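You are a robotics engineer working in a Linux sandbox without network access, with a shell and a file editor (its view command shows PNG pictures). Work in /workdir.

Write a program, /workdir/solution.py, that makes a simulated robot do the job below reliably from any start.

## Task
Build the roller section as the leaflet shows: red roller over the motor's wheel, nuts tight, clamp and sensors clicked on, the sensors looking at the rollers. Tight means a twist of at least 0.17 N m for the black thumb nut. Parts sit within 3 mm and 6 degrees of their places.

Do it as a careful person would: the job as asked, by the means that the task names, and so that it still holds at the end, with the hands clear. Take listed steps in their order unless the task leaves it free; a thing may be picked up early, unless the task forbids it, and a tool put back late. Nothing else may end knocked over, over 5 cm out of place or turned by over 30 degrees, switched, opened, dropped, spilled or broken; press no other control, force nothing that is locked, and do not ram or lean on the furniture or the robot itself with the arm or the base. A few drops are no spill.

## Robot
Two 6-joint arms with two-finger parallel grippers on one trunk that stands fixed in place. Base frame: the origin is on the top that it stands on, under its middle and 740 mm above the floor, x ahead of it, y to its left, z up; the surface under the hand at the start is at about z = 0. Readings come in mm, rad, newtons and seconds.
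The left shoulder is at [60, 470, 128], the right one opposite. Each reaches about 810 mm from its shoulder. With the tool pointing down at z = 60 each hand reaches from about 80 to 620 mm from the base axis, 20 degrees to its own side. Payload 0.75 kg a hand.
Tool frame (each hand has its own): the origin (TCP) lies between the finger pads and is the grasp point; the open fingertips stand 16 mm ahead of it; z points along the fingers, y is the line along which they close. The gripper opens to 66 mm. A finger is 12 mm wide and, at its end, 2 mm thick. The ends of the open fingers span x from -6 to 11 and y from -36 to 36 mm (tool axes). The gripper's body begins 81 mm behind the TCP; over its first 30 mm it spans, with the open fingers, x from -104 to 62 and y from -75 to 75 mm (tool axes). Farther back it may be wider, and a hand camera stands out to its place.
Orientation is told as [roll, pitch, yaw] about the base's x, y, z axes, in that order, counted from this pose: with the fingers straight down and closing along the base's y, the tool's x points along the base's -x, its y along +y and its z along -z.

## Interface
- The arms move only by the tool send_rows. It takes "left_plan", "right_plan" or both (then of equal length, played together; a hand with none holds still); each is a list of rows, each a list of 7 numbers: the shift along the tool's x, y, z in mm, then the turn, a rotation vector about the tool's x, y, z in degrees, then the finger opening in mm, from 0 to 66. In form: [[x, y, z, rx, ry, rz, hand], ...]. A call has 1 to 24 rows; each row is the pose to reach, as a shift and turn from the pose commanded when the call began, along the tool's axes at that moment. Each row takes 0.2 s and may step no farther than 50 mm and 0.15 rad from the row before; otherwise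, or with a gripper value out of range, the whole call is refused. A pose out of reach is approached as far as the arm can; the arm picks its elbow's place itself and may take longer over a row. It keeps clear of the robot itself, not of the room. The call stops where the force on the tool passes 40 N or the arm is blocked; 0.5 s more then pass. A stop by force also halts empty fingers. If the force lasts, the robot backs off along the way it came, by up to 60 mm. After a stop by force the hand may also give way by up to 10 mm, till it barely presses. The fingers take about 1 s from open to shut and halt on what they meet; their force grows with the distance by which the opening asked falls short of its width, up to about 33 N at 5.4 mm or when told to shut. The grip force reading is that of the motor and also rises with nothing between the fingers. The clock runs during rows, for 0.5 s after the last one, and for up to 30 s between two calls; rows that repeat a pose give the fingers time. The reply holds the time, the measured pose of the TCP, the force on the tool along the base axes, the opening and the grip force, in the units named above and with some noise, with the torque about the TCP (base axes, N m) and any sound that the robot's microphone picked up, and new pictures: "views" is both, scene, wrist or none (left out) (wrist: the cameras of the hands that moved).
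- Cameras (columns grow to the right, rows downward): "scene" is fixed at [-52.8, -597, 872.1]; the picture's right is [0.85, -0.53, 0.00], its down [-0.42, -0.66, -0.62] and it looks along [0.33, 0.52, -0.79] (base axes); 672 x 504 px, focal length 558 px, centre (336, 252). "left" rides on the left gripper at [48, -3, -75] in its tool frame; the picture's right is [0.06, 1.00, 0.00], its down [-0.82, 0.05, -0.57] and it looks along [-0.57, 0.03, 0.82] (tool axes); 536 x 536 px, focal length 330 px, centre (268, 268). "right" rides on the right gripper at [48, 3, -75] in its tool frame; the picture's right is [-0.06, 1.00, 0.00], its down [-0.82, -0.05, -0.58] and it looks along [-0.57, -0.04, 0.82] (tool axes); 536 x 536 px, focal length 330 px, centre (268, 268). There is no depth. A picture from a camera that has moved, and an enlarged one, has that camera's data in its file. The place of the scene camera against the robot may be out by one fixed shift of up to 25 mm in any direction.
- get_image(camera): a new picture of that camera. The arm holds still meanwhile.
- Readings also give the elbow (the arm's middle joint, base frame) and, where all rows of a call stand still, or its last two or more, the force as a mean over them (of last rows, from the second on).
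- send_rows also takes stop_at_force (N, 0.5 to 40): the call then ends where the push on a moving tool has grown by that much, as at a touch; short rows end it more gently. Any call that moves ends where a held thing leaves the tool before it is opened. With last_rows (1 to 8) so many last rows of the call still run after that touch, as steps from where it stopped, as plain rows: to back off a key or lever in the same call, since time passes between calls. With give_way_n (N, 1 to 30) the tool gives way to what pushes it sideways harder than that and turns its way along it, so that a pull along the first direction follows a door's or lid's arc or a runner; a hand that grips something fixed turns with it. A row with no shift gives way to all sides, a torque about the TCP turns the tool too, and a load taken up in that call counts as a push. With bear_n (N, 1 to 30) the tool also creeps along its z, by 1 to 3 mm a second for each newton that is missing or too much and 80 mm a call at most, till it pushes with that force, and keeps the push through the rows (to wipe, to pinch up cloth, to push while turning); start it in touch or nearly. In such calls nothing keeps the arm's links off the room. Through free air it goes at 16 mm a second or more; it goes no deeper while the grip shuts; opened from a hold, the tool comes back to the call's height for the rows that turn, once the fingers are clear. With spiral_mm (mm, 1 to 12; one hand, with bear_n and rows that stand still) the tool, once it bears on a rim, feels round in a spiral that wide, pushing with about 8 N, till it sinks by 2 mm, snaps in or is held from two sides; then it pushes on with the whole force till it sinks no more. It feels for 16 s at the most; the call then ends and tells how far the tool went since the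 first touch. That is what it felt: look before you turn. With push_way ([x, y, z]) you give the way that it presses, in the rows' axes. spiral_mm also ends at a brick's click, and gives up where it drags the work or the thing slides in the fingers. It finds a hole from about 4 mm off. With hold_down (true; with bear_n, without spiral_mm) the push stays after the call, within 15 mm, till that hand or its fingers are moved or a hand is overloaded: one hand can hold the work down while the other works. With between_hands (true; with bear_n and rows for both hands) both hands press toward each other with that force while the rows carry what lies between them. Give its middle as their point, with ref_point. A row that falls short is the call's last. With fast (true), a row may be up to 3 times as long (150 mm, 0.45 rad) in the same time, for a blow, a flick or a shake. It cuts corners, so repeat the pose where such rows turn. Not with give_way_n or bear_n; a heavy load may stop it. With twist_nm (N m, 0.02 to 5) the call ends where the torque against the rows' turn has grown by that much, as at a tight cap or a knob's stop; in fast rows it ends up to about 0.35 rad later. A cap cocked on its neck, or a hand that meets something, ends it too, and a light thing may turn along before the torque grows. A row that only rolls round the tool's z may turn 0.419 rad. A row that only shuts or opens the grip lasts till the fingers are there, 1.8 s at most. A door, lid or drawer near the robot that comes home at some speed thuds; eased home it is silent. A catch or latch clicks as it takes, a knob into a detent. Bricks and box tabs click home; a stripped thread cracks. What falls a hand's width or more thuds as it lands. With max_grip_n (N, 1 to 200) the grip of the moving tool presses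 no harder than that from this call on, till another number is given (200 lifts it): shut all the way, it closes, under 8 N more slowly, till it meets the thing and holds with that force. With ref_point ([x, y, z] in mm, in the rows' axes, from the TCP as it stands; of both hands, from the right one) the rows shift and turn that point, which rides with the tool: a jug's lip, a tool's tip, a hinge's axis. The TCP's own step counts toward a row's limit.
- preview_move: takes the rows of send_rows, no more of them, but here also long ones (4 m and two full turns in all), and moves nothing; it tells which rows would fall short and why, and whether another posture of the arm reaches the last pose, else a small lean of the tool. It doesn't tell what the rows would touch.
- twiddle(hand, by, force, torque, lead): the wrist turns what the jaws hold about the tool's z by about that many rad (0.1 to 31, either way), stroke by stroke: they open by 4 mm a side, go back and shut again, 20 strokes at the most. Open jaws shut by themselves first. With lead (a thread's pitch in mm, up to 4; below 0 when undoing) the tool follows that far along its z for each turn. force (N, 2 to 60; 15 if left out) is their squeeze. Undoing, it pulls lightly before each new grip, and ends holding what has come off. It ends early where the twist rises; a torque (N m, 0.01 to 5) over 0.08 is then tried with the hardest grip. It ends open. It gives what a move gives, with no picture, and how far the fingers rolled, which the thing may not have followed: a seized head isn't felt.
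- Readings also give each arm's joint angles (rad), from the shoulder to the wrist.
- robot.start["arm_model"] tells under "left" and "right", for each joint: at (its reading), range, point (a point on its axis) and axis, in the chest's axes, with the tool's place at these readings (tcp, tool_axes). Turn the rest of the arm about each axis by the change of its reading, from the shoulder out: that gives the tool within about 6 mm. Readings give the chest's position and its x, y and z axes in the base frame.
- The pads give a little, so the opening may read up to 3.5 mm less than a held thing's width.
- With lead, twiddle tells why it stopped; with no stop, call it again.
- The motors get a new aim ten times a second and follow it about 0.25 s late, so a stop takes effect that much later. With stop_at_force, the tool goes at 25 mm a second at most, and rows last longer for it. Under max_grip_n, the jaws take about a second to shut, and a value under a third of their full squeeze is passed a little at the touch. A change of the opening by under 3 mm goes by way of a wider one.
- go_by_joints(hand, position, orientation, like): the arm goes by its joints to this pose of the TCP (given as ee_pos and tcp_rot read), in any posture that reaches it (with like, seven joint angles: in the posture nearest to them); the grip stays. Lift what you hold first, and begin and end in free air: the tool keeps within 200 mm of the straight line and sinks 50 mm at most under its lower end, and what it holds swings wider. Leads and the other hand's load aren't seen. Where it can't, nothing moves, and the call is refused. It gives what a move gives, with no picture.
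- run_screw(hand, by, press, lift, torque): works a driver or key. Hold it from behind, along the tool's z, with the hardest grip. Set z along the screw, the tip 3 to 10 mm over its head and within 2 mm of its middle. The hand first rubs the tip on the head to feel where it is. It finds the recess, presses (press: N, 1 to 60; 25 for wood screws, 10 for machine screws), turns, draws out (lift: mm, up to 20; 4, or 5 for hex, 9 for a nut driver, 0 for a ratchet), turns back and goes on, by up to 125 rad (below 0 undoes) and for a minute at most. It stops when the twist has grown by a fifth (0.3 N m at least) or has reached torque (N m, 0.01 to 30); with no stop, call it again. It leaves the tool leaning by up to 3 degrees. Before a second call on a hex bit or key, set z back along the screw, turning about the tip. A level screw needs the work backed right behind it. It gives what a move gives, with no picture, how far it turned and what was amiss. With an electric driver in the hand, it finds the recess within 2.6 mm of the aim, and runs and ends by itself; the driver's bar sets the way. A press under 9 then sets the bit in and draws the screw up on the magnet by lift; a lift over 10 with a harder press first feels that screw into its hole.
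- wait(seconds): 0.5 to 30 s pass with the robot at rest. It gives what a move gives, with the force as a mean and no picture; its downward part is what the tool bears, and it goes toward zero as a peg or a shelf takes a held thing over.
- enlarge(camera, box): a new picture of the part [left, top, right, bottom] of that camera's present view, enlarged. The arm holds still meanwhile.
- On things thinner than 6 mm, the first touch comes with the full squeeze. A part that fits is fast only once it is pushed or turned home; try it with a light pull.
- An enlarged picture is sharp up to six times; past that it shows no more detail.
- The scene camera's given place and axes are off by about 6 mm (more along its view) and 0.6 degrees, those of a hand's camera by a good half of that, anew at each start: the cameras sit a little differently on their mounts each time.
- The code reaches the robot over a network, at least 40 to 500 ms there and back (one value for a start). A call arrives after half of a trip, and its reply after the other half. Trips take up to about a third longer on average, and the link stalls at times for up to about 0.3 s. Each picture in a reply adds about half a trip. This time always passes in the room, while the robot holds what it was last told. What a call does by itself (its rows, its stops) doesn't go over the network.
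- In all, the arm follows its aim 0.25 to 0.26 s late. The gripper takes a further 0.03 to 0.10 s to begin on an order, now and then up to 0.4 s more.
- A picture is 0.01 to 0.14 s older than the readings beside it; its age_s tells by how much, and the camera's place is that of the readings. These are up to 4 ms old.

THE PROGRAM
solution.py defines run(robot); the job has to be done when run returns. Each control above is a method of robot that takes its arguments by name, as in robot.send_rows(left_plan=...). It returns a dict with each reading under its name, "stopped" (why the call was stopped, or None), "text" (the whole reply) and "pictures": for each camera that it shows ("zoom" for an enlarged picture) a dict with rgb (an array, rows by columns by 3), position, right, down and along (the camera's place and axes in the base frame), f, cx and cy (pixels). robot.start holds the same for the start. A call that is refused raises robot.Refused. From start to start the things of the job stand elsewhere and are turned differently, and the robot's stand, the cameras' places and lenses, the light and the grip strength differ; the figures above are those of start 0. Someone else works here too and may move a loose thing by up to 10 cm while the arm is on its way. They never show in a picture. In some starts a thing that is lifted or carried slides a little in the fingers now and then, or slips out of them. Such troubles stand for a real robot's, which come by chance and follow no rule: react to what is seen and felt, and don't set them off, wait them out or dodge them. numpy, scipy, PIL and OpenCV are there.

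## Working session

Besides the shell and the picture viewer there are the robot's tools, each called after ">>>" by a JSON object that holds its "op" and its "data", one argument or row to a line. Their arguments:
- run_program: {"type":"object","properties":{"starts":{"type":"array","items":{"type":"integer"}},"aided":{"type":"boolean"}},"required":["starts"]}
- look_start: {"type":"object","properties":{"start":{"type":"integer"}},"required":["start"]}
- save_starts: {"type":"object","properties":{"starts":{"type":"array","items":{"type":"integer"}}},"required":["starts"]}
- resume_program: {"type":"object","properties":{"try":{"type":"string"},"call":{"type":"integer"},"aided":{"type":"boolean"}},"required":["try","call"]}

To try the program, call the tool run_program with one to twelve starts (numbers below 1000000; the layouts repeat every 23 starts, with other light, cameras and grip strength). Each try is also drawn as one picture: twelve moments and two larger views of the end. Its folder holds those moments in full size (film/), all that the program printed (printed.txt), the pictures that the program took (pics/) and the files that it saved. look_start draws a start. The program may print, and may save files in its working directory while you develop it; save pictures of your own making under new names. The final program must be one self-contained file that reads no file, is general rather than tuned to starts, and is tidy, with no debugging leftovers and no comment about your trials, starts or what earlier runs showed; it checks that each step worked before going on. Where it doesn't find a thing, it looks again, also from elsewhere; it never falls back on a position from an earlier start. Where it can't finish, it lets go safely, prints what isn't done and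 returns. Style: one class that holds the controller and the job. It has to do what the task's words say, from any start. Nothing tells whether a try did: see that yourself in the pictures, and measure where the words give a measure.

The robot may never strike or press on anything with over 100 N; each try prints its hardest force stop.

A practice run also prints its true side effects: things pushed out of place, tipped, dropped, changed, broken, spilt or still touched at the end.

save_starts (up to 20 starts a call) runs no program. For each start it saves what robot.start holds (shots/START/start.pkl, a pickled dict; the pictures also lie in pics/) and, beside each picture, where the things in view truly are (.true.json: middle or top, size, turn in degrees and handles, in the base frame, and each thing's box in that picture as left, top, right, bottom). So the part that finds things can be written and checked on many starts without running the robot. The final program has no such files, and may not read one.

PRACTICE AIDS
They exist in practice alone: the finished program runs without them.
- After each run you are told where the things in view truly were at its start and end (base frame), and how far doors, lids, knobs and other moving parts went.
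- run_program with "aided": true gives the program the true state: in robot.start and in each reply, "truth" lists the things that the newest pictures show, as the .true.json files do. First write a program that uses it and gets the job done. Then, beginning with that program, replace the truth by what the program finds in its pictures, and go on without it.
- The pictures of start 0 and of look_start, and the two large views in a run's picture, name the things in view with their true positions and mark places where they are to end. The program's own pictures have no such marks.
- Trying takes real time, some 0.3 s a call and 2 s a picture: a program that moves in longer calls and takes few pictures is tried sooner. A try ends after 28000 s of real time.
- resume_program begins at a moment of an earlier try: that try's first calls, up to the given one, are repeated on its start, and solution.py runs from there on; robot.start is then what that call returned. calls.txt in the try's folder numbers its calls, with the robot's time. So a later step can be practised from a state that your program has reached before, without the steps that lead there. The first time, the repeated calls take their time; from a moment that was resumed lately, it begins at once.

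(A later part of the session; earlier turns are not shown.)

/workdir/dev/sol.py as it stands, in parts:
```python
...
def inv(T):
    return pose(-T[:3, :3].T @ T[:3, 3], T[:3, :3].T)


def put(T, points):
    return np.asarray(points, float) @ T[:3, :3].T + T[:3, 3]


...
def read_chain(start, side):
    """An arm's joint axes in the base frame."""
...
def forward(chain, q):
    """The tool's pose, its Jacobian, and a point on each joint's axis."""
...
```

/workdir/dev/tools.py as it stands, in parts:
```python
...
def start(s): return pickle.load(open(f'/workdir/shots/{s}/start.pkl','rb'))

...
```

```bash
cd /workdir/src; cat c4_job.py hook.py experiments.py build.py; cat ../dev/tools.py
```

```text
    # ------------------------------------------------------------ choosing a way
    def obstacles(self, near, but):
        """The solids that a hand at this point has to keep off."""
        placed = [(node, self.where(node)) for node in self.things() if node is not but]
        solids = [moved(s, T) for node, T in placed if length(T[:2, 3] - near[:2]) < 300 for s in node.kind.model.solids]
        return KEEP_OFF[1:] + [s for s in solids if length(np.clip(near, s.corners.min(0), s.corners.max(0)) - near) < 110]

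    def effort(self, arm, T, kind, obstacles):
        """How awkward it is to have the tool at this pose, and above it; infinite if it can't be."""
        tilt = np.degrees(np.arccos(np.clip(-T[2, 2], -1, 1)))
        high = raised(T, max(50, 60 + np.ptp(kind.model.corners[:, 2]) - T[2, 3]))
        if tilt > 33 or length(put(high, (0, 0, -200)) - arm.chain.point[SHOULDER]) > 640:
            return np.inf
        joints = [self.reaches(arm, P, elbow) for P, elbow in ((T, 0.6), (high, 0.45))]
        if any(q is None for q in joints):
            return np.inf
        room = clearance(obstacles, put(T, hand_points(kind.width + PLAY)))
        return tilt / 20 + 0.2 * joints[0][ROLL] ** 2 + 6 * max(0, 1.1 - joints[0][ELBOW]) ** 2 + 4 * np.exp(-room / 5)

    def ways(self, parts, seat, arms):
        """Ways for one hand to take one of these loose parts to a seat, the best first."""
        kind, ways = parts[0].kind, []
        around = [self.obstacles(T[:3, 3], parts[0] if T is seat else part) for part, T in
                  [(part, part.T) for part in parts] + [(None, seat)]]
        for arm in arms:
            taking = functools.cache(lambda k, key: self.effort(arm, np.reshape(key, (4, 4)), kind, around[k]))
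            for grasp in kind.grasps:
                placing = self.effort(arm, seat @ grasp, kind, around[-1])
                for (k, part), turn in itertools.product(enumerate(parts), kind.turns) if placing < np.inf else []:
                    T = part.T @ turn @ grasp
                    if not kind.rest or T[2, 2] < -0.98:
                        cost = placing + taking(k, tuple(T.round(3).ravel()))
                        ways += [Bag(cost=cost, arm=arm, part=part, turn=turn, grasp=grasp)] * int(cost < np.inf)
        return sorted(ways, key=lambda way: way.cost)

    def relay(self, parts, seat):
        """A way to put one of these parts down where the other hand can take it on to its seat, and that spot."""
        kind, best = parts[0].kind, (np.inf, None, None)
        size = length(kind.model.corners[:, :2]).max()
        spots = [np.array([x, y, 20.0]) for x in (175, 150) for y in (0, 60, -60, 120, -120)]
        spots.sort(key=lambda at: -min(40, clearance(self.obstacles(at, None), at[None] - UP * 12) - size))
        for yaw in range(-90, -90 + kind.period, 30):
            spot = flat(*spots[0][:2], kind.rest, yaw)
            onward = self.ways([Bag(kind=kind, T=spot)], seat, self.arms)
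            ways = self.ways(parts, spot, self.arms) if onward else []
            if ways and ways[0].cost + onward[0].cost < best[0]:
                best = ways[0].cost + onward[0].cost, ways[0], spot
        return best

    # ------------------------------------------------------------ handling parts
    def pick(self, way):
        """Grips a loose part. False if it no longer lies where it was seen."""
        arm, part, grasp = way.arm, way.part, way.grasp
        kind, seen = part.kind, part.T @ way.turn
        self.lay(part, seen)
        goal = lambda height: raised(self.where(part) @ grasp, height)
        top = put(seen, kind.model.corners)[:, 2].max() - put(goal(0), FINGERTIP)[2]
        arm.opening = WIDE
        self.travel(arm, goal(top + 35))
        pictures = self.look(arm)
        self.review(arm, pictures)
        if not part.known or length(between(seen, part.T)[:3]) > 25 or not self.observe(arm, pictures, part, 0.5):
            return False
        arm.opening = min(WIDE, kind.width + PLAY)
        for height in (top + 5, 0):
            self.move(arm, goal(height), pace=15)
            if not self.observe(arm, self.look(arm), part, 0.45):
                self.move(arm, goal(top + 35), pace=15)
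                return False
        self.servo(arm, goal(0), tolerance=0.8)
        self.set_fingers(arm, 0)
        if not kind.width - 4.5 < arm.width < kind.width + 2:
            raise RuntimeError(f"the {part.name} isn't gripped as it should be")
        off = six(self.relative(part, arm.tool)[0] @ grasp) * (1, 0, 1, 0, 1, 0)
        carry = adjoint(grasp)
        self.restart(part, arm.tool, step(off) @ inv(grasp), carry @ GRIP @ carry.T)
        arm.held = part
        return True

    def track(self, arm, pictures):
        """Measures how the held part sits in the fingers, and whether it has slid."""
        part = arm.held
        carry = adjoint(inv(part.T))
        firm, slid = (self.measure(arm, pictures, part, more) for more in (0.0, carry @ SLIP @ carry.T))
        far = slid.move @ np.linalg.solve(firm.S + slid.cov, slid.move) > 20
        found = slid if far and slid.support > firm.support else firm
        if found.support > 0.4:
            self.accept(found)
        return found.support > 0.4

    def sight(self, arm, guides):
        """Looks at the held part and at what it goes onto."""
        pictures = self.look(arm)
        seen = [self.observe(arm, pictures, node) for node in [self.plate] + guides]
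        if not any(seen):
            raise RuntimeError("the plate can't be made out")
        if not self.track(arm, pictures):
            raise RuntimeError(f"the {arm.held.name} can't be made out in the fingers")

    def seat_pose(self, kind, seat, guides):
        """Where a seat is in the base frame, given how the frames that carry it have come to sit."""
        pegs = put(seat, kind.pegs)
        if guides:
            nearest = [min(guides, key=lambda frame: abs(frame.seat[1, 3] - peg[1])) for peg in pegs]
            shifts = np.array([put(frame.T @ inv(frame.seat), peg) - peg for frame, peg in zip(nearest, pegs)])
            span = pegs[1] - pegs[0]
            yaw = np.degrees(np.cross(span, shifts[1] - shifts[0])[2] / (span @ span))
            seat = seat @ flat(*shifts.mean(0)[:2], 0, yaw)
        return self.where(self.plate) @ seat

    def insert(self, arm, seat, guides):
        """Lines the held part up over its seat and lowers it in."""
        part, kind = arm.held, arm.held.kind
        aside = 4 * np.sign(seat[1, 3]) * ("frame" in part.name)
        goal = lambda height, y=0.0: self.seat_pose(kind, seat, guides) @ pose((0, y, height)) @ inv(part.T)
        misses = lambda: put(self.where(part), kind.pegs) - put(self.seat_pose(kind, seat, guides), kind.pegs)
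        self.travel(arm, goal(kind.rim + 26, aside))
        self.sight(arm, guides)
        self.move(arm, goal(kind.rim + GAP + 1, aside), pace=12)
        for attempt in range(4):
            for _ in range(4):
                self.sight(arm, guides)
                if not self.servo(arm, self.before_dip(arm, goal(kind.rim), GAP), put(part.T, kind.pegs), 0.3):
                    break
            self.dip(arm, GAP + 4)
            self.sight(arm, guides)
            if misses()[:, 2].max() < kind.rim - 1.5:
                break
            self.move(arm, goal(kind.rim + GAP + 2), pace=8, free=False)
        else:
            raise RuntimeError(f"the {part.name} doesn't go onto its seat")
        self.move(arm, goal(0), pace=5, free=False)
        self.sounds = ""
        self.press(arm, 20 if kind.click else 6)
        self.sight(arm, guides)
        if misses()[:, 2].max() > 1.5:
            raise RuntimeError(f"the {part.name} doesn't go all the way down")

    def release(self, arm, parent):
        """Opens the fingers and lifts them clear of the part."""
        part = arm.held
        self.attach(part, parent)
        self.loosen(part, spread(0.7, 0.7))
        arm.held = None
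        self.set_fingers(arm, min(WIDE, part.kind.width + PLAY - 2))
        self.move(arm, raised(self.where(arm.tool), 30), pace=10)

    def set_down(self, arm, spot):
        """Puts the held part on the table."""
        part = arm.held
        goal = lambda height: raised(spot, height) @ inv(part.T)
        self.travel(arm, goal(12))
        pictures = self.look(arm)
        self.track(arm, pictures)
        self.move(arm, goal(-1), pace=5, free=False)
        self.release(arm, None)
        self.lay(part, flat(*part.T[:2, 3], part.kind.rest, yaw_of(part.T)))

    def inspect(self, arm, part):
        """Checks that a part sits in its place."""
        arm.opening = WIDE
        self.move(arm, raised(self.where(arm.tool), 25))
        pictures = self.look(arm)
        self.observe(arm, pictures, self.plate)
        if not self.observe(arm, pictures, part, 0.5):
            raise RuntimeError(f"the {part.name} isn't seen in its place")
        off = put(part.T, part.kind.model.corners) - put(part.seat, part.kind.model.corners)
        if np.abs(off).max() > 2.5:
            raise RuntimeError(f"the {part.name} doesn't sit right")

    def fetch(self, name, seat):
        """Gets a part of this kind into a hand that can take it to the seat, if need be by way of the table."""
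        for _ in range(8):
            if not self.loose(name):
                self.search([name], [(x, sign * y, yaw) for sign in (-1, 1) for x, y, yaw in PLACES])
            if not self.loose(name):
                raise RuntimeError(f"no {name} is found")
            ways, spot = self.ways(self.loose(name), seat, self.arms), None
            if not ways or ways[0].cost > 8:
                cost, way, spot = self.relay(self.loose(name), seat)
                ways, spot = (ways, None) if ways and ways[0].cost < cost + 4 else ([way], spot)
            if ways[0] is None:
                raise RuntimeError(f"the {name} is out of reach")
            if self.pick(ways[0]):
                if spot is None:
                    return ways[0].arm
                self.set_down(ways[0].arm, spot)
        raise RuntimeError(f"the {name} can't be picked up")

    def mount(self, name, seat, carriers):
        guides = [part for part in self.parts if part.name in carriers]
        arm = self.fetch(name, self.seat_pose(KINDS[name], seat, guides))
        part = arm.held
        self.insert(arm, seat, guides)
        part.seat = seat
        self.release(arm, self.plate)
        self.inspect(arm, part)

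    def prepare(self):
        for arm in self.arms:
            self.see_fingers(arm, [as_picture(self.robot.start["pictures"][arm.side])])
            self.jump(arm, self.joints_for(arm, raised(self.where(arm.tool), 5)))
        self.find_plate()
        for arm in self.arms:
            self.calibrate(arm)
        self.survey()

    def build(self):
        self.prepare()
        for name, seat, carriers in STEPS:
            self.mount(name, seat, carriers)


def run(robot):
    RollerSection(robot).build()
import pickle, time, traceback, sys, copy
from PIL import Image
np.set_printoptions(suppress=True, linewidth=200, precision=2)
LOG = dict(drive=[], meas=[], pics=[], calls=[])
_f = open('dev.txt', 'w')
def say(*a):
    print(*a, file=_f, flush=True)
def s6(v): return '[' + ' '.join('%.2f' % x for x in v[:3]) + ' | ' + ' '.join('%.2f' % x for x in np.degrees(v[3:])) + ']'
class Spy:
    def __init__(s, robot): s._r = robot; s.start = robot.start; s.Refused = robot.Refused; s.n = 0; s.t = 0; s.raw = []
    def __getattr__(s, name):
        f = getattr(s._r, name)
        def g(**k):
            s.n += 1
            r = f(**k)
            s.t = r.get('t', s.t)
            for p in r.get('pictures', {}).values(): s.raw.append({a: b for a, b in p.items() if a != 'rgb'}); s.raw[-1]['n'] = s.n
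            LOG['calls'].append((s.n, name, k, {a: b for a, b in r.items() if a not in ('pictures', 'truth')}))
            t = r.get('text', '')
            extra = [l for l in t.split('\n') if l and 'joints allow' not in l and not l.startswith(('t:', 'left_', 'right_', 'chest', 'picture', 'Picture'))]
            if name not in ('get_image', 'enlarge') and (r.get('stopped') or extra): say('   #%d %s:' % (s.n, name), r.get('stopped'), ' / '.join(extra)[:400])
            return r
        return g
class Dev(RollerSection):
    def look(s, arm):
        p = super().look(arm)
        for k, x in enumerate(p): x.n = s.robot.n - len(p) + 1 + k
        return p
    def measure(s, arm, pictures, node, *a, **k):
        f = super().measure(arm, pictures, node, *a, **k)
        name = 'fingers' if node is arm.tool else 'plate' if node is s.plate else node.name
        ns = [getattr(p, 'n', 0) for p in pictures]
        rec = dict(n=ns, side=arm.side, name=name, T=f.T, guess=f.T @ inv(step(f.move)), S=f.S, cov=f.cov, support=f.support, count=f.count, q=arm.q.copy(), width=arm.width,
                   camera=s.where(arm.camera), mount=arm.camera.T.copy(), held=arm.held.name if arm.held else None, taken=False, wide=np.any(f.more),
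                   things=[(p.name, s.where(p), p.parent is s.plate, p is node) for p in s.parts if p.known], plate=s.where(s.plate))
        f.rec = rec; LOG['meas'].append(rec)
        say('   pic', ns, arm.side[0], name, 'sup %.2f n %d' % (f.support, f.count), 'move', s6(f.move), 'sd', s6(np.sqrt(np.diag(f.cov))), 'wide' if np.any(f.more) else '')
        return f
    def accept(s, f):
        f.rec['taken'] = True
        super().accept(f)
    def drive(s, arm, path, free=True):
        q0, drag = arm.q.copy(), arm.drag.copy()
        try: super().drive(arm, path, free)
        finally: LOG['drive'].append(dict(n=s.robot.n, side=arm.side, q0=q0, path=np.array(path), q=arm.q.copy(), drag=drag, free=free, held=arm.held.name if arm.held else None))
    def servo(s, arm, goal, *a, **k):
        n, m0 = s.robot.n, between(s.where(arm.tool), goal)
        ok = super().servo(arm, goal, *a, **k)
        say('   #%d servo' % s.robot.n, s.robot.n - n, 'calls from', s6(m0), 'to', s6(between(s.where(arm.tool), goal)))
        return ok
    def mount(s, *a, **k):
        state = {a: b for a, b in vars(s).items() if a not in ('robot', 'reply')}
        pickle.dump(state, open('state_%d.pkl' % s.done, 'wb'))
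        say('==== step', s.done, a[0], 'call', s.robot.n)
        super().mount(*a, **k)
    def set_fingers(s, arm, opening):
        super().set_fingers(arm, opening)
        say('   #%d fingers' % s.robot.n, opening, '->', arm.width, s.reply[arm.side + '_finger_force'])
    def sight(s, arm, guides):
        super().sight(arm, guides)
        say('   held in plate', s6(six(inv(s.where(s.plate)) @ s.where(arm.held))), 'F', s.reply[arm.side + '_ft_force'], 'w', arm.width)
    def pick(s, way):
        say('#%d t=%.0f cpu=%.0f pick' % (s.robot.n, s.robot.t, time.process_time()), way.arm.side, way.part.name, 'cost %.2f' % way.cost, s6(between(pose(turn=TOOL_DOWN), way.part.T @ way.turn @ way.grasp)))
        ok = super().pick(way)
        say('   picked', ok)
        return ok
def _wrap(name):
    f = getattr(RollerSection, name)
    def g(s, *a, **k):
        words = [getattr(x, 'side', None) or getattr(x, 'name', None) or (x if isinstance(x, (str, int, float)) else '') for x in a]
        say('#%d t=%.0f cpu=%.0f %s' % (s.robot.n, s.robot.t, time.process_time(), name), *words)
        try: return f(s, *a, **k)
        except RuntimeError as e:
            say('  !! %s: %s' % (name, e)); raise
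    setattr(Dev, name, g)
for _n in ('find_plate', 'calibrate', 'survey', 'insert', 'set_down', 'release', 'press', 'tighten', 'inspect', 'search', 'relay', 'recover', 'dip'):
    if hasattr(RollerSection, _n): _wrap(_n)
exec(open('/workdir/src/experiments.py').read())
def run(robot):
    spy = Spy(robot)
    if len(DEV) > 1 and DEV[1].endswith('.pkl'):
        job = Dev.__new__(Dev); vars(job).update(pickle.load(open(DEV.pop(1), 'rb'))); job.robot = spy
        for p in job.parts: p.kind = KINDS[p.name]
        job.plate.kind = PLATE; job.reply = robot.start
    else: job = Dev(spy)
    try:
        globals()[DEV[0]](job, *DEV[1:]) if DEV else job.build()
    except Exception:
        say(traceback.format_exc()); print(traceback.format_exc()[-300:])
    finally:
        for a in job.arms: say(a.side, 'errors', np.degrees(a.wrist.errors[:6]), a.wrist.errors[6:12] * 100, np.degrees(a.wrist.errors[12:]), 'mount', s6(six(inv(a.mount) @ a.camera.T)), 'drag', (a.drag.T * 1000).round(1).tolist())
        say('plate', s6(six(job.plate.T)))
        for p in job.parts: say(p.name, p.known, s6(six(job.where(p))), 'mounted ' + s6(six(inv(p.seat) @ p.T)) if p.seat is not None else '')
        say('calls', spy.n, 't', spy.t, 'cpu', time.process_time())
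        LOG['raw'] = spy.raw; LOG['chains'] = {a.side: vars(a.chain) for a in job.arms}; LOG['mounts'] = {a.side: a.mount for a in job.arms}
        pickle.dump(LOG, open('log.pkl', 'wb'))
def steps(job, last):
    if not job.plate.known: job.prepare()
    while job.done < int(last):
        job.mount(*STEPS[job.done]); job.done += 1
    pickle.dump({a: b for a, b in vars(job).items() if a not in ('robot', 'reply')}, open('state_%d.pkl' % job.done, 'wb'))
def still(job):
    arm = job.arms[0]
    job.jump(arm, job.joints_for(arm, raised(job.where(arm.tool), 5)))
    job.move(arm, flat(308, 100, 120, 90) @ pose(turn=TOOL_DOWN))
    f = lambda v: ' '.join('%5.1f' % x for x in v * 1000)
    def rep(name, n, fn):
        say(name)
        for k in range(n):
            q0 = arm.q.copy(); fn(k); say('  ', f(arm.q - q0), '  F', job.reply['left_ft_force'], job.reply['t'])
    rows = lambda *r: job.read(job.robot.send_rows(left_plan=[list(x) + [66] for x in r]))
    z = [0] * 6
    rep('wait', 8, lambda k: job.read(job.robot.wait(seconds=1)))
    rep('zero row', 10, lambda k: rows(z))
    rep('5 zero rows', 10, lambda k: rows(*[z] * 5))
    rep('tiny', 10, lambda k: rows([0.02 * (-1) ** k, 0, 0, 0, 0, 0]))
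    rep('tiny 0.3', 10, lambda k: rows([0, 0, 0.3 * (-1) ** k, 0, 0, 0]))
    rep('out and back 2', 10, lambda k: rows([0, 0, 2, 0, 0, 0], z))
    rep('out and back 6', 10, lambda k: rows([0, 0, 6, 0, 0, 0], z))
    rep('creep x 0.5', 16, lambda k: rows([0.5, 0, 0, 0, 0, 0]))
    rep('creep y 0.5', 16, lambda k: rows([0, 0.5, 0, 0, 0, 0]))
    rep('creep roll 0.1', 12, lambda k: rows([0, 0, 0, 0, 0, 0.1]))
    rep('wait', 4, lambda k: job.read(job.robot.wait(seconds=5)))
import sys
parts=['a_geometry.py','ab_models.py','b_vision.py','bb_spot.py','c1_belief.py','c2_move.py','c3_find.py','c4_job.py']
import os
src=''.join(open('/workdir/src/'+p).read() for p in parts if os.path.exists('/workdir/src/'+p))
open('/workdir/dev/sol.py','w').write(src)
if len(sys.argv)>1:
    mode=sys.argv[1]
    if mode=='final': open('/workdir/solution.py','w').write(src)
    else: open('/workdir/solution.py','w').write("import os\nos.environ['OMP_NUM_THREADS']='1';os.environ['OPENBLAS_NUM_THREADS']='1'\n"+src+'\n\nDEV='+repr(sys.argv[2:])+'\n'+open('/workdir/src/hook.py').read())
import os; os.environ['OMP_NUM_THREADS']='1'; os.environ['OPENBLAS_NUM_THREADS']='1'
from sol import *
import pickle,time,glob,json,sys
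from PIL import Image, ImageDraw
np.set_printoptions(suppress=True,linewidth=200,precision=2)
def overlay(pic,items,others=(),scale=1,rot=True,text=None):
    im=Image.fromarray(np.clip(pic.soft,0,255).astype(np.uint8)).resize(tuple(int(x) for x in pic.size*scale),Image.BICUBIC); d=ImageDraw.Draw(im)
    for k,(m,T) in enumerate(items):
        e=visible_edges(pic,m,T,list(others)+[it for j,it in enumerate(items) if j!=k],gap=4)
        for u,v in e.uv*scale: d.rectangle([u-.5,v-.5,u+.5,v+.5],fill=[(255,255,0),(0,255,255),(255,128,0)][k%3])
    if rot: im=im.rotate(180)
    if text: ImageDraw.Draw(im).text((3,3),text,fill=(255,255,255))
    return im
def mont(ims,cols,out='/tmp/a.png',size=None):
    if size: ims=[i.resize((size,int(size*i.height/i.width)),Image.LANCZOS) for i in ims]
    w=max(i.width for i in ims);h=max(i.height for i in ims)
    M=Image.new('RGB',(cols*w,h*((len(ims)+cols-1)//cols)))
    for k,im in enumerate(ims): M.paste(im,((k%cols)*w,(k//cols)*h))
    M.save(out)
def readT(r,h): return pose(r[h+'_ee_pos'],Rotation.from_euler('xyz',r[h+'_tcp_rot']).as_matrix()@TOOL_DOWN)
def start(s): return pickle.load(open(f'/workdir/shots/{s}/start.pkl','rb'))

class Run:
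    def __init__(s, name):
        s.dir='/workdir/runs/'+name; s.log=pickle.load(open(s.dir+'/log.pkl','rb'))
        files=sorted(f for f in glob.glob(s.dir+'/pics/*.png') if not os.path.basename(f).startswith('000'))
        s.raw={r['n']:r for r in s.log['raw']}
        s.files=dict(zip(sorted(s.raw),files)); s.meas=s.log['meas']
        if len(files)!=len(s.raw): print('mismatch',len(files),len(s.raw))
    def pic(s,n):
        r=dict(s.raw[n]); r['rgb']=np.array(Image.open(s.files[n]).convert('RGB')); p=as_picture(r); p.rgb=r['rgb']; return p
    def im(s,n,rot=True):
        im=Image.open(s.files[n]).convert('RGB'); im=im.rotate(180) if rot else im
        ImageDraw.Draw(im).text((3,3),str(n),fill=(255,255,0)); return im
NAMES={'gear motor':'motor','pink side frame':'pink frame','green side frame':'green frame','red drive roller':'red roller','steel roller':'steel roller','guide rail':'rail','end stop':'stop','motor clamp':'clamp','black thumb nut':'nut','end sensor':'sensor'}
def truth(s):
    T={}
    for f in glob.glob(f'/workdir/shots/{s%23}/pics/*.true.json'):
        for t in json.load(open(f))['things']: T[(t['name'],tuple(t['centre']))]=t
    out=[]
    for t in T.values():
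        if t['name'] not in NAMES: continue
        n=NAMES[t['name']]; k=KINDS[n]; c=k.model.corners; mid=(c.min(0)+c.max(0))/2
        out.append((n,flat(t['centre'][0],t['centre'][1],k.rest,t['yaw'])@pose((-mid[0],-mid[1],0))))
    return out
def show(r,n,names=None,scale=1,last=True):
    """overlay of accepted (or last) fits in picture n"""
    p=r.pic(n); ms={}
    for m in r.meas:
        if m['n'][0]==n and m['name']!='fingers' and (names is None or m['name'] in names):
            key=(m['name'],tuple((m['guess'][:3,3]/20).round()))
            if m['taken'] or key not in ms or not ms[key]['taken']: ms[key]=m
    ms=list(ms.values())
    if not ms: return r.im(n)
    items=[((PLATE if m['name']=='plate' else KINDS[m['name']]).model,m['T']) for m in ms]
    m=ms[0]; view=inv(m['camera'])
    oth=[(fingers(round(m['width']*2)/2),inv(m['mount']))]+[(KINDS[a].model,view@T) for a,T,mo,me in m['things'] if not any(length((view@T)[:3,3]-x['guess'][:3,3])<12 for x in ms)]
    return overlay(p,items,oth,scale,text=str(n)+' '+' '.join('%s %.2f'%(m['name'],m['support']) for m in ms))
```

View /workdir/start0/pics/000_scene.png

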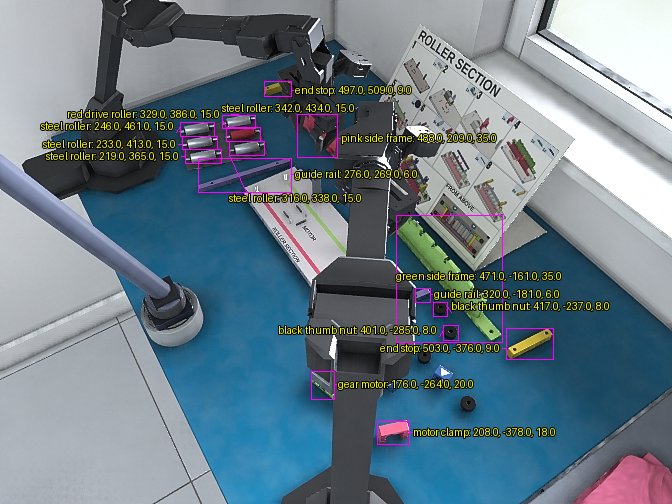

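```bash
cd /workdir; ls; ls runs; ls dev; ls runs/011_start0 runs/011_start0/pics | head -80; tail -60 runs/011_start0/dev.txt | cut -c1-220
```

```text
dev
pics
runs
shots
solution.py
src
start0
002_start1
004_start0
005_start0
006_start0
007_start0
007_start3
007_start8
008_start0
008_start3
009_start0
009_start3
010_start1
010_start10
010_start2
010_start4
010_start5
010_start6
010_start7
010_start9
011_start0
011_start1
012_start0
__pycache__
bundle.py
col.py
cols.pkl
det.py
det2.py
det3.py
dr.py
dump.py
ex.py
fit_007_start0.pkl
fit_007_start3.pkl
fit_007_start8.pkl
kin.py
label.py
labels.pkl
leaf.py
mods.py
mods2.py
mont.py
old_c_job.py
plan_test.py
plateT.pkl
sol.py
t1.py
t10.py
t11.py
t12.py
t13.py
t2.py
t3.py
t4.py
t5.py
t6.py
t7.py
t8.py
t9.py
tools.py
util.py
vis.py
runs/011_start0:
calls.txt
dev.txt
film
film.png
log.pkl
pics
printed.txt
solution.py
state_0.pkl

runs/011_start0/pics:
000_left.json
000_left.png
000_right.json
000_right.png
000_scene.json
000_scene.png
006_left.json
006_left.png
009_left.json
009_left.png
011_left.json
011_left.png
014_left.json
014_left.png
017_left.json
017_left.png
019_left.json
019_left.png
023_left.json
023_left.png
026_left.json
026_left.png
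030_left.json
030_left.png
034_right.json
034_right.png
037_right.json
037_right.png
039_right.json
039_right.png
042_right.json
042_right.png
044_right.json
044_right.png
048_right.json
048_right.png
051_right.json
051_right.png
055_right.json
055_right.png
058_right.json
058_right.png
061_right.json
061_right.png
064_right.json
064_right.png
066_right.json
066_right.png
070_left.json
070_left.png
073_left.json
073_left.png
075_left.json
075_left.png
078_left.json
078_left.png
080_left.json
080_left.png
083_left.json
083_left.png
087_right.json
087_right.png
089_right.json
089_right.png
091_right.json
091_right.png
096_right.json
096_right.png
   held in plate [-76.02 -0.86 7.71 | -0.15 0.65 -0.09] F [1.6, -2.3, -3.8] w 22.9
   #192 servo 10 calls from [1.06 -0.10 -0.03 | -0.91 -0.34 0.09] to [-0.73 -0.35 0.28 | -1.11 -0.30 -0.01]
   pic [193] l plate sup 0.96 n 421 move [-0.02 -0.14 0.04 | 0.00 -0.00 -0.00] sd [0.08 0.05 0.08 | 0.07 0.03 0.03] 
   pic [193] l motor sup 0.69 n 192 move [0.01 -0.01 -0.00 | 0.02 -0.04 -0.00] sd [0.06 0.12 0.07 | 0.24 0.11 0.08] 
   pic [193] l motor sup 0.69 n 193 move [0.02 -0.01 -0.00 | 0.04 -0.13 -0.01] sd [0.09 0.20 0.11 | 0.42 0.20 0.13] wide
   held in plate [-77.18 0.37 7.18 | -0.03 0.81 -0.05] F [0.2, -2.1, -2.3] w 22.9
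   #203 servo 10 calls from [-0.11 -1.21 0.54 | -1.08 -0.22 0.05] to [0.38 -0.74 0.97 | -1.27 -0.63 0.12]
#203 t=386 cpu=58 dip left 6.5
   pic [205] l plate sup 0.95 n 442 move [-0.14 -0.10 -0.02 | -0.01 -0.02 0.01] sd [0.08 0.05 0.08 | 0.08 0.03 0.03] 
   pic [205] l motor sup 0.54 n 193 move [-0.05 0.06 -0.01 | 0.06 0.08 -0.06] sd [0.05 0.11 0.06 | 0.23 0.10 0.07] 
   pic [205] l motor sup 0.72 n 183 move [0.51 0.07 -0.77 | -0.64 0.72 -0.48] sd [0.10 0.22 0.11 | 0.47 0.17 0.13] wide
   held in plate [-77.26 -0.95 2.32 | -1.31 2.22 -0.70] F [-1.1, 1.2, -2.2] w 22.9
#206 t=390 cpu=58 press left 6
   pic [209] l plate sup 0.95 n 413 move [0.01 -0.03 0.14 | 0.01 0.00 0.01] sd [0.08 0.05 0.08 | 0.08 0.04 0.03] 
   pic [209] l motor sup 0.56 n 186 move [-0.07 0.02 -0.09 | -0.03 0.27 0.03] sd [0.08 0.18 0.09 | 0.38 0.13 0.11] 
   pic [209] l motor sup 0.72 n 189 move [-0.81 -0.07 0.65 | -0.41 2.42 0.08] sd [0.10 0.21 0.10 | 0.45 0.17 0.13] wide
   held in plate [-78.23 -0.38 2.57 | -0.35 2.43 0.45] F [1.2, -1.2, -4.3] w 22.9
  !! insert: the motor doesn't go all the way down
Traceback (most recent call last):
  File "solution.py", line 1466, in run
    globals()[DEV[0]](job, *DEV[1:]) if DEV else job.build()
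    ~~~~~~~~~~~~~~~~~^^^^^^^^^^^^^^^
  File "<string>", line 4, in steps
  File "solution.py", line 1434, in mount
    super().mount(*a, **k)
    ~~~~~~~~~~~~~^^^^^^^^^
  File "solution.py", line 1355, in mount
    self.insert(arm, seat, guides)
    ~~~~~~~~~~~^^^^^^^^^^^^^^^^^^^
  File "solution.py", line 1451, in g
    try: return f(s, *a, **k)
                ~^^^^^^^^^^^^
  File "solution.py", line 1298, in insert
    raise RuntimeError(f"the {part.name} doesn't go all the way down")
RuntimeError: the motor doesn't go all the way down

left errors [ 0.38  1.23 -0.62 -1.75  0.9   3.19] [-0.56 -0.57  0.18 -0.01  0.45  0.04] [-0.06 -0.08  0.03  0.11] mount [-1.37 1.27 0.55 | -0.31 -0.11 -0.12] drag [[0.9, 4.1, 1.4, 1.0, -1.1, -0.7], [0.6, 4.1, 0.9, 0.5, 1
right errors [ 0.68  0.75 -0.14 -1.09 -1.5  -2.87] [-0.02 -0.28 -0.29  0.07  0.06  0.  ] [ 0.01  0.03 -0.21  0.19] mount [4.57 -1.24 -0.67 | -0.00 0.12 -0.43] drag [[-0.7, -0.4, -0.3, -0.8, 2.3, -0.9], [0.8, -0.0, -0.9, 
plate [306.85 41.11 13.08 | 0.01 0.01 -89.58]
pink frame True [488.59 207.88 -0.15 | 0.08 0.21 92.29] 
green frame True [472.87 -157.34 0.18 | 0.40 0.16 88.69] 
rail True [323.01 -178.21 -0.78 | 0.05 0.33 173.00] 
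rail True [275.31 270.05 0.13 | 0.23 0.03 172.64] 
stop True [498.55 505.82 0.77 | 0.05 -0.02 87.02] 
stop True [507.31 -373.72 -1.08 | -0.04 0.04 85.21] 
red roller True [328.54 385.04 13.33 | -0.02 -0.00 74.85] 
clamp True [211.79 -370.57 1.09 | 0.03 0.12 69.25] 
sensor False [337.86 -344.01 -0.04 | 0.13 -0.06 -70.37] 
sensor False [39.13 -49.35 -0.00 | -0.00 -0.00 -150.00] 
motor True [305.90 119.34 15.67 | 1.62 2.19 -89.11] 
steel roller True [245.68 459.21 14.74 | -0.04 -0.04 74.54] 
steel roller True [230.54 412.40 14.98 | -0.07 -0.03 74.51] 
steel roller True [217.57 364.25 15.54 | -0.01 -0.01 74.58] 
steel roller True [315.55 336.79 14.90 | -0.04 -0.04 74.68] 
steel roller True [341.68 432.61 14.78 | -0.04 -0.02 74.31] 
nut True [338.00 -295.96 -1.26 | 0.02 -0.04 30.46] 
nut True [346.34 -400.19 -1.12 | 0.02 0.01 9.04] 
nut True [405.46 -282.31 -0.78 | 0.02 0.03 -3.80] 
nut False [137.26 -440.04 0.00 | 0.00 0.00 7.50] 
calls 209 t 393.6 cpu 58.956637415
```

```bash
cd /workdir/dev; cat > /tmp/t.py <<'E'
from tools import *
s=start(0)
for side in ('left','right'):
    c=read_chain(s,side)
    T,J,p=forward(c,c.at)
    print(side,'roll axis point in tool',put(inv(T),p[5]),'axis',T[:3,:3].T@J[3:,5], c.limits[5])
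E
python /tmp/t.py 2>&1 || PYTHONPATH=. python /tmp/t.py; cat dr.py; python dr.py 011_start0 186 204 | cut -c1-200 | head -60
```

```text
Traceback (most recent call last):
  File "/tmp/t.py", line 1, in <module>
    from tools import *
ModuleNotFoundError: No module named 'tools'
from tools import *
r=Run(sys.argv[1]); a,b=int(sys.argv[2]),int(sys.argv[3]); np.set_printoptions(precision=1,floatmode='fixed',sign=' ')
f=lambda v:' '.join('%5.1f'%x if abs(x)>1e-6 else '    .' for x in v*1000)
for d in r.log['drive']:
    if a<=d['n']<=b: print(d['n'],'want',f(d['path'][-1]-d['q0']),' got',f(d['q']-d['q0']),' centre',f(d['drag'][:,0]),' fr',f(FRICTION+d['drag'][:,1]))
print(d['q'])
186 want     .   0.9     .   2.0     .     .  got  -0.3   0.8  -0.4   2.0   0.4   0.3  centre   0.9   5.0   1.4   1.5  -1.2  -0.1  fr   2.8  15.1   7.5   2.9   3.8   3.9
187 want     .     .     .     .     .   0.5  got   0.4  -0.7   0.5  -0.8  -0.5  -0.5  centre   0.9   5.0   1.4   1.5  -1.2  -0.1  fr   2.8  15.1   7.5   2.9   3.8   3.9
188 want     .     .     .     .     .   2.0  got  -0.0  -0.2  -0.0   0.0   0.1   0.0  centre   0.9   5.0   1.4   1.5  -1.2  -0.2  fr   2.8  15.1   7.5   2.9   3.8   3.9
189 want     .     .     .     .     .   2.0  got  -0.1  -0.3   0.1   0.2  -0.1  -0.1  centre   0.9   5.0   1.4   1.5  -1.2  -0.3  fr   2.8  15.1   7.5   2.9   3.8   4.0
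190 want     .   1.1     .     .     .     .  got  -0.5  -0.1  -0.0   0.3   4.3  -0.3  centre   0.9   5.0   1.4   1.5  -1.2  -0.4  fr   2.8  15.1   7.5   2.9   3.8   4.0
191 want     .   1.6     .   1.5  -5.0     .  got   0.3   2.6  -0.7  -2.1  -1.8   0.5  centre   0.9   4.5   1.4   1.5  -1.2  -0.4  fr   2.8  15.2   7.5   2.9   3.8   4.0
192 want     .     .     .   3.0  -2.5     .  got  -2.6  -0.3  -0.0   3.9  -0.6  -3.7  centre   0.9   4.8   1.4   1.2  -1.0  -0.4  fr   2.8  15.2   7.5   3.1   4.0   4.0
194 want     .     .     .   4.7  -6.4     .  got  -0.5   2.6  -5.0   1.3  -6.3  -0.6  centre   0.9   4.8   1.4   1.3  -0.8  -0.4  fr   2.8  15.2   7.5   3.0   4.0   4.0
195 want     .     .     .   4.2   6.6     .  got  -0.3   0.3   0.2   7.1   2.0  -3.2  centre   0.9   4.8   1.4   1.1  -0.8  -0.4  fr   2.8  15.2   7.5   3.1   4.0   4.0
196 want     .  -1.1     .  -2.1   4.4   1.5  got   0.2  -3.6   0.7  -4.3   5.8   0.5  centre   0.9   4.8   1.4   1.2  -1.2  -0.4  fr   2.8  15.2   7.5   3.0   4.2   4.0
197 want     .   2.1     .   1.9  -2.3     .  got   0.5   3.2  -1.1  -0.4  -2.3   0.2  centre   0.9   3.7   1.4   1.1  -1.1  -0.5  fr   2.8  14.3   7.5   2.9   4.2   4.1
198 want     .     .     .     .     .   7.4  got   0.1   0.0  -0.7  -0.5   1.1   8.3  centre   0.9   4.0   1.4   0.9  -1.1  -0.5  fr   2.8  14.1   7.5   3.0   4.2   4.1
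199 want     .     .     .     .     .   0.0  got  -0.1  -0.0  -0.9   0.2   0.9  -0.1  centre   0.9   4.0   1.4   0.9  -1.1  -0.4  fr   2.8  14.1   7.5   3.0   4.2   4.0
200 want     .   1.3     .     .     .     .  got   0.0   0.1  -0.2  -0.2   1.5   0.0  centre   0.9   4.0   1.4   0.9  -1.1  -0.4  fr   2.8  14.1   7.5   3.0   4.2   4.0
201 want     .     .     .   1.7     .  -5.6  got  -0.5  -0.4   0.0   3.0   0.6 -10.9  centre   0.9   3.6   1.4   0.9  -1.1  -0.4  fr   2.8  14.3   7.5   3.0   4.2   4.0
202 want     .     .     .     .     .   2.6  got   0.2  -0.1  -0.6  -0.7   0.1   8.8  centre   0.9   3.6   1.4   1.0  -1.1  -0.9  fr   2.8  14.3   7.5   3.0   4.2   3.8
203 want     .   1.5     .     .     .  -4.6  got  -0.1   3.1   0.5  -0.7   5.1  -6.9  centre   0.9   3.6   1.4   1.0  -1.1  -0.5  fr   2.8  14.3   7.5   3.0   4.2   3.6
204 want     .  14.7     .     .     .     .  got   0.6  11.1  -4.4  -0.9   2.3   0.0  centre   0.9   4.1   1.4   1.0  -1.1  -0.7  fr   2.8  14.1   7.5   3.0   4.2   3.5
[ 1.0  0.4  1.7  0.0  1.1 -0.6]Traceback (most recent call last):
  File "/tmp/t.py", line 1, in <module>
    from tools import *
  File "/workdir/dev/tools.py", line 2, in <module>
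    from sol import *
  File "/workdir/dev/sol.py", line 12, in <module>
    import cv2
ModuleNotFoundError: No module named 'cv2'
```

```bash
cd /workdir/dev; cp /tmp/t.py t20.py; python t20.py; sed -n 1,140p ../runs/012_start0/dev.txt | cut -c1-110 | sed -n '42,125p'
```

```text
left roll axis point in tool [ -0.01   0.05 -95.01] axis [-0.  0. -1.] [-3.05  3.05]
right roll axis point in tool [ -0.06  -0.05 -95.01] axis [0. 0. 1.] [-3.05  3.05]
     0.0   0.0   0.0   0.0   0.0   0.0   F [1.2, -0.8, 0.1] 53.8
tiny 0.3
     0.4  -0.0   0.0  -1.0   0.0   0.3   F [0.7, 0.3, 0.4] 54.6
     0.0   0.0   0.0   0.0   0.0   0.0   F [0.1, 0.0, -0.4] 55.5
     0.0   0.0   0.0   0.0   0.0   0.0   F [1.0, -0.5, 0.7] 56.3
     0.0  -0.2  -0.1  -0.0   0.1  -0.0   F [0.0, -0.5, 0.0] 57.2
     0.0   0.0   0.0   0.0   0.0   0.0   F [1.1, -0.6, 0.0] 58.1
     0.0   0.0   0.0   0.0   0.0   0.0   F [0.5, -1.2, 0.1] 58.9
     0.0   0.0   0.0   0.0   0.0   0.0   F [0.8, -0.2, -0.1] 59.8
     0.2  -0.1   0.1  -0.6  -0.3   0.1   F [0.4, -0.4, 0.3] 60.7
     0.0   0.0   0.0   0.0   0.0   0.0   F [1.1, -0.8, 0.0] 61.5
    -0.4   0.4  -0.3  -0.2  -0.3  -0.2   F [0.2, 1.8, -0.2] 62.4
out and back 2
     0.0   0.0   0.0   0.0   0.0   0.0   F [0.9, -2.2, -0.5] 63.5
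     0.0  -0.1   0.3   0.0  -0.9   0.0   F [-1.3, 1.7, -0.9] 64.5
    -0.1   0.3  -0.6   0.4   0.2  -0.1   F [-1.8, 3.0, -1.3] 65.6
     0.1   0.2  -0.2  -0.4   0.4   0.1   F [1.6, -3.0, -0.2] 66.7
     0.0  -0.4   0.7   0.0  -0.6   0.0   F [-1.1, 1.9, -1.8] 67.7
    -0.0   0.3  -0.8  -0.0   0.7  -0.0   F [-0.9, 1.4, -1.3] 68.8
     0.0   0.0   0.0   0.0   0.0   0.0   F [-1.0, 1.8, -1.5] 69.9
     0.0   0.0   0.0   0.0   0.0   0.0   F [-1.2, 2.5, -1.8] 70.9
     0.0  -0.2  -0.1  -0.0   0.1  -0.0   F [0.0, 1.1, -1.3] 72.0
    -0.0  -0.1  -0.0   0.4  -0.5  -0.1   F [-1.4, 2.1, -1.6] 73.0
out and back 6
    -0.0  -0.1   0.3  -0.0  -1.2  -0.0   F [-0.5, 1.8, -1.1] 74.1
    -1.1  -1.1   2.1   0.1   0.1  -0.4   F [-2.3, 2.2, -1.9] 75.2
    -0.0   0.2   0.5  -0.0  -1.4  -0.0   F [-0.1, 0.4, -1.3] 76.3
    -0.1   0.3   4.0  -0.3  -0.5  -0.0   F [-0.8, -0.4, -1.6] 77.3
    -0.1  -0.1  -0.2  -0.1   0.0  -0.1   F [-1.5, 1.6, -2.5] 78.4
     0.1  -0.4   0.5   0.0   0.3   0.0   F [-4.0, 5.9, -3.3] 79.5
    -0.1   0.2  -0.6  -0.0  -0.2  -0.0   F [-1.9, 3.2, -3.0] 80.5
     0.0   0.4  -1.1   0.0   1.9   0.0   F [-3.4, 5.8, -3.7] 81.6
     0.1  -0.1  -0.2   0.0  -0.0   0.0   F [-2.6, 4.7, -2.5] 82.7
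     0.0  -0.2  -0.1  -0.0   0.1  -0.0   F [-3.7, 6.2, -3.5] 83.8
creep x 0.5
     0.3   0.2  -0.6   0.1  -0.2   0.1   F [-3.4, 5.0, -3.4] 84.6
     1.0   0.3  -2.5  -0.1   2.2   0.4   F [-3.6, 7.1, -3.3] 85.5
     0.2  -0.3   0.0  -0.1  -0.7   0.1   F [-5.6, 7.2, -3.8] 86.4
     0.5   0.3  -2.3  -0.1   0.4   1.4   F [-5.4, 8.2, -3.5] 87.2
     0.3   0.5  -6.7   0.3   1.4   0.1   F [-5.9, 10.3, -2.6] 88.1
     0.1  -0.0  -0.2   0.0  -0.0   0.0   F [-5.5, 9.8, -1.6] 89.0
     0.4   0.3  -0.4  -0.4  -0.3   0.2   F [-5.2, 8.7, -2.4] 89.8
     0.7   2.2  -4.8   0.2   4.2   1.4   F [-7.1, 10.4, -2.1] 90.7
     0.0  -0.1  -0.0  -0.2  -0.9   0.0   F [-5.6, 9.4, -2.0] 91.6
     1.6   0.2  -1.4   0.1   0.6   1.8   F [-5.1, 7.4, -0.8] 92.4
     0.2   3.6  -2.0   0.3   0.5   0.0   F [-5.9, 9.5, -3.0] 93.3
     0.1  -0.0  -0.2   0.0  -0.0   0.0   F [-5.2, 9.4, -1.9] 94.2
    -0.0   0.6  -1.0  -0.0   0.4  -0.0   F [-5.9, 8.5, -1.1] 95.1
     0.1  -0.0  -0.2   0.0  -0.0   0.0   F [-5.2, 8.3, -1.5] 96.0
     1.0   3.3  -4.1  -0.3   1.6   1.0   F [-6.5, 9.9, -2.4] 96.8
     0.6   1.6  -1.8   0.2   0.3   0.2   F [-6.3, 10.0, -3.4] 97.7
creep y 0.5
     0.4  -0.2  -1.0   0.2   1.0   0.1   F [-5.8, 9.7, -2.2] 98.6
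     4.0   0.3  -1.1  -0.3   1.0   4.0   F [-6.2, 10.7, -2.7] 99.5
     1.8  -0.2   0.3  -0.2   0.2   2.5   F [-4.7, 7.4, -2.0] 100.3
    -0.0   0.4  -0.6  -0.0   0.1  -0.0   F [-4.1, 7.7, -1.0] 101.2
     0.1   0.1  -0.2   0.0  -0.1   0.0   F [-3.7, 5.7, -1.4] 102.1
     0.2   0.0  -0.1   0.1  -0.0   0.1   F [-0.9, 0.8, 0.5] 102.9
     0.4  -0.0   0.1   0.2   0.0   0.1   F [1.3, -0.4, 1.6] 103.8
     2.1   0.4  -0.1   0.0   0.4   2.0   F [3.4, -3.4, 2.8] 104.7
     1.7   0.3   0.1  -0.1  -0.2   1.9   F [3.2, -5.5, 2.7] 105.5
     0.0  -0.4   0.9  -0.4  -0.2   0.1   F [3.6, -3.9, 1.6] 106.4
     1.4   0.4   0.3   0.0  -0.2   1.8   F [3.3, -5.7, 2.7] 107.3
     0.1  -0.0   0.3   0.0   0.1   0.0   F [3.0, -5.0, 1.8] 108.1
     1.9  -0.1   2.2   0.2  -0.1   1.4   F [4.2, -5.5, 3.1] 109.0
     2.4  -0.3   0.8  -0.3  -0.7   2.2   F [4.1, -6.4, 2.3] 109.8
    -0.1  -0.3   4.0   0.2  -1.0  -0.1   F [5.3, -6.9, 1.6] 110.7
    -0.0  -0.3   0.8  -0.0  -0.7  -0.0   F [5.5, -7.0, 2.6] 111.6
creep roll 0.1
     0.2  -0.0   0.1  -0.3   0.6   0.1   F [4.5, -6.9, 1.7] 112.5
     0.1   0.1   0.2   0.1  -0.0   0.1   F [4.6, -6.6, 1.4] 113.3
    -0.1  -0.3   0.5  -0.0  -0.4  -0.0   F [4.1, -6.3, 2.0] 114.2
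     0.1   0.1   0.2   0.1  -0.0   0.1   F [4.3, -5.0, 1.6] 115.0
    -0.0  -0.4   0.7  -0.0  -0.6   0.0   F [3.5, -4.2, 1.6] 115.9
     0.2  -0.3   0.4  -0.2   0.9  -3.7   F [0.1, -0.1, -1.9] 116.8
    -0.2  -0.0  -0.2   0.6   0.4  -0.1   F [-0.3, -1.1, -1.8] 117.6
     0.0   0.0   0.0   0.0   0.0   0.0   F [0.2, -0.9, -0.6] 118.5
     0.0  -0.2  -0.1  -0.0   0.1  -0.0   F [-2.2, 2.4, -1.7] 119.4
     0.3   0.3  -0.9  -0.5   0.3   0.2   F [-2.2, 2.4, -1.9] 120.2
     2.4   0.0   1.0   0.2  -3.8   0.1   F [5.1, -7.8, 2.4] 121.1
    -0.0  -0.2   0.5   0.0   1.0  -5.6   F [1.2, -0.2, -1.5] 121.9
wait
     0.0  -0.1  -1.8   0.4   2.5  -0.8   F [-1.0, 0.0, -2.8] 127.6
    -0.1  -0.4  -0.3  -0.1   0.2  -0.1   F [0.4, 1.4, -1.5] 133.3
```

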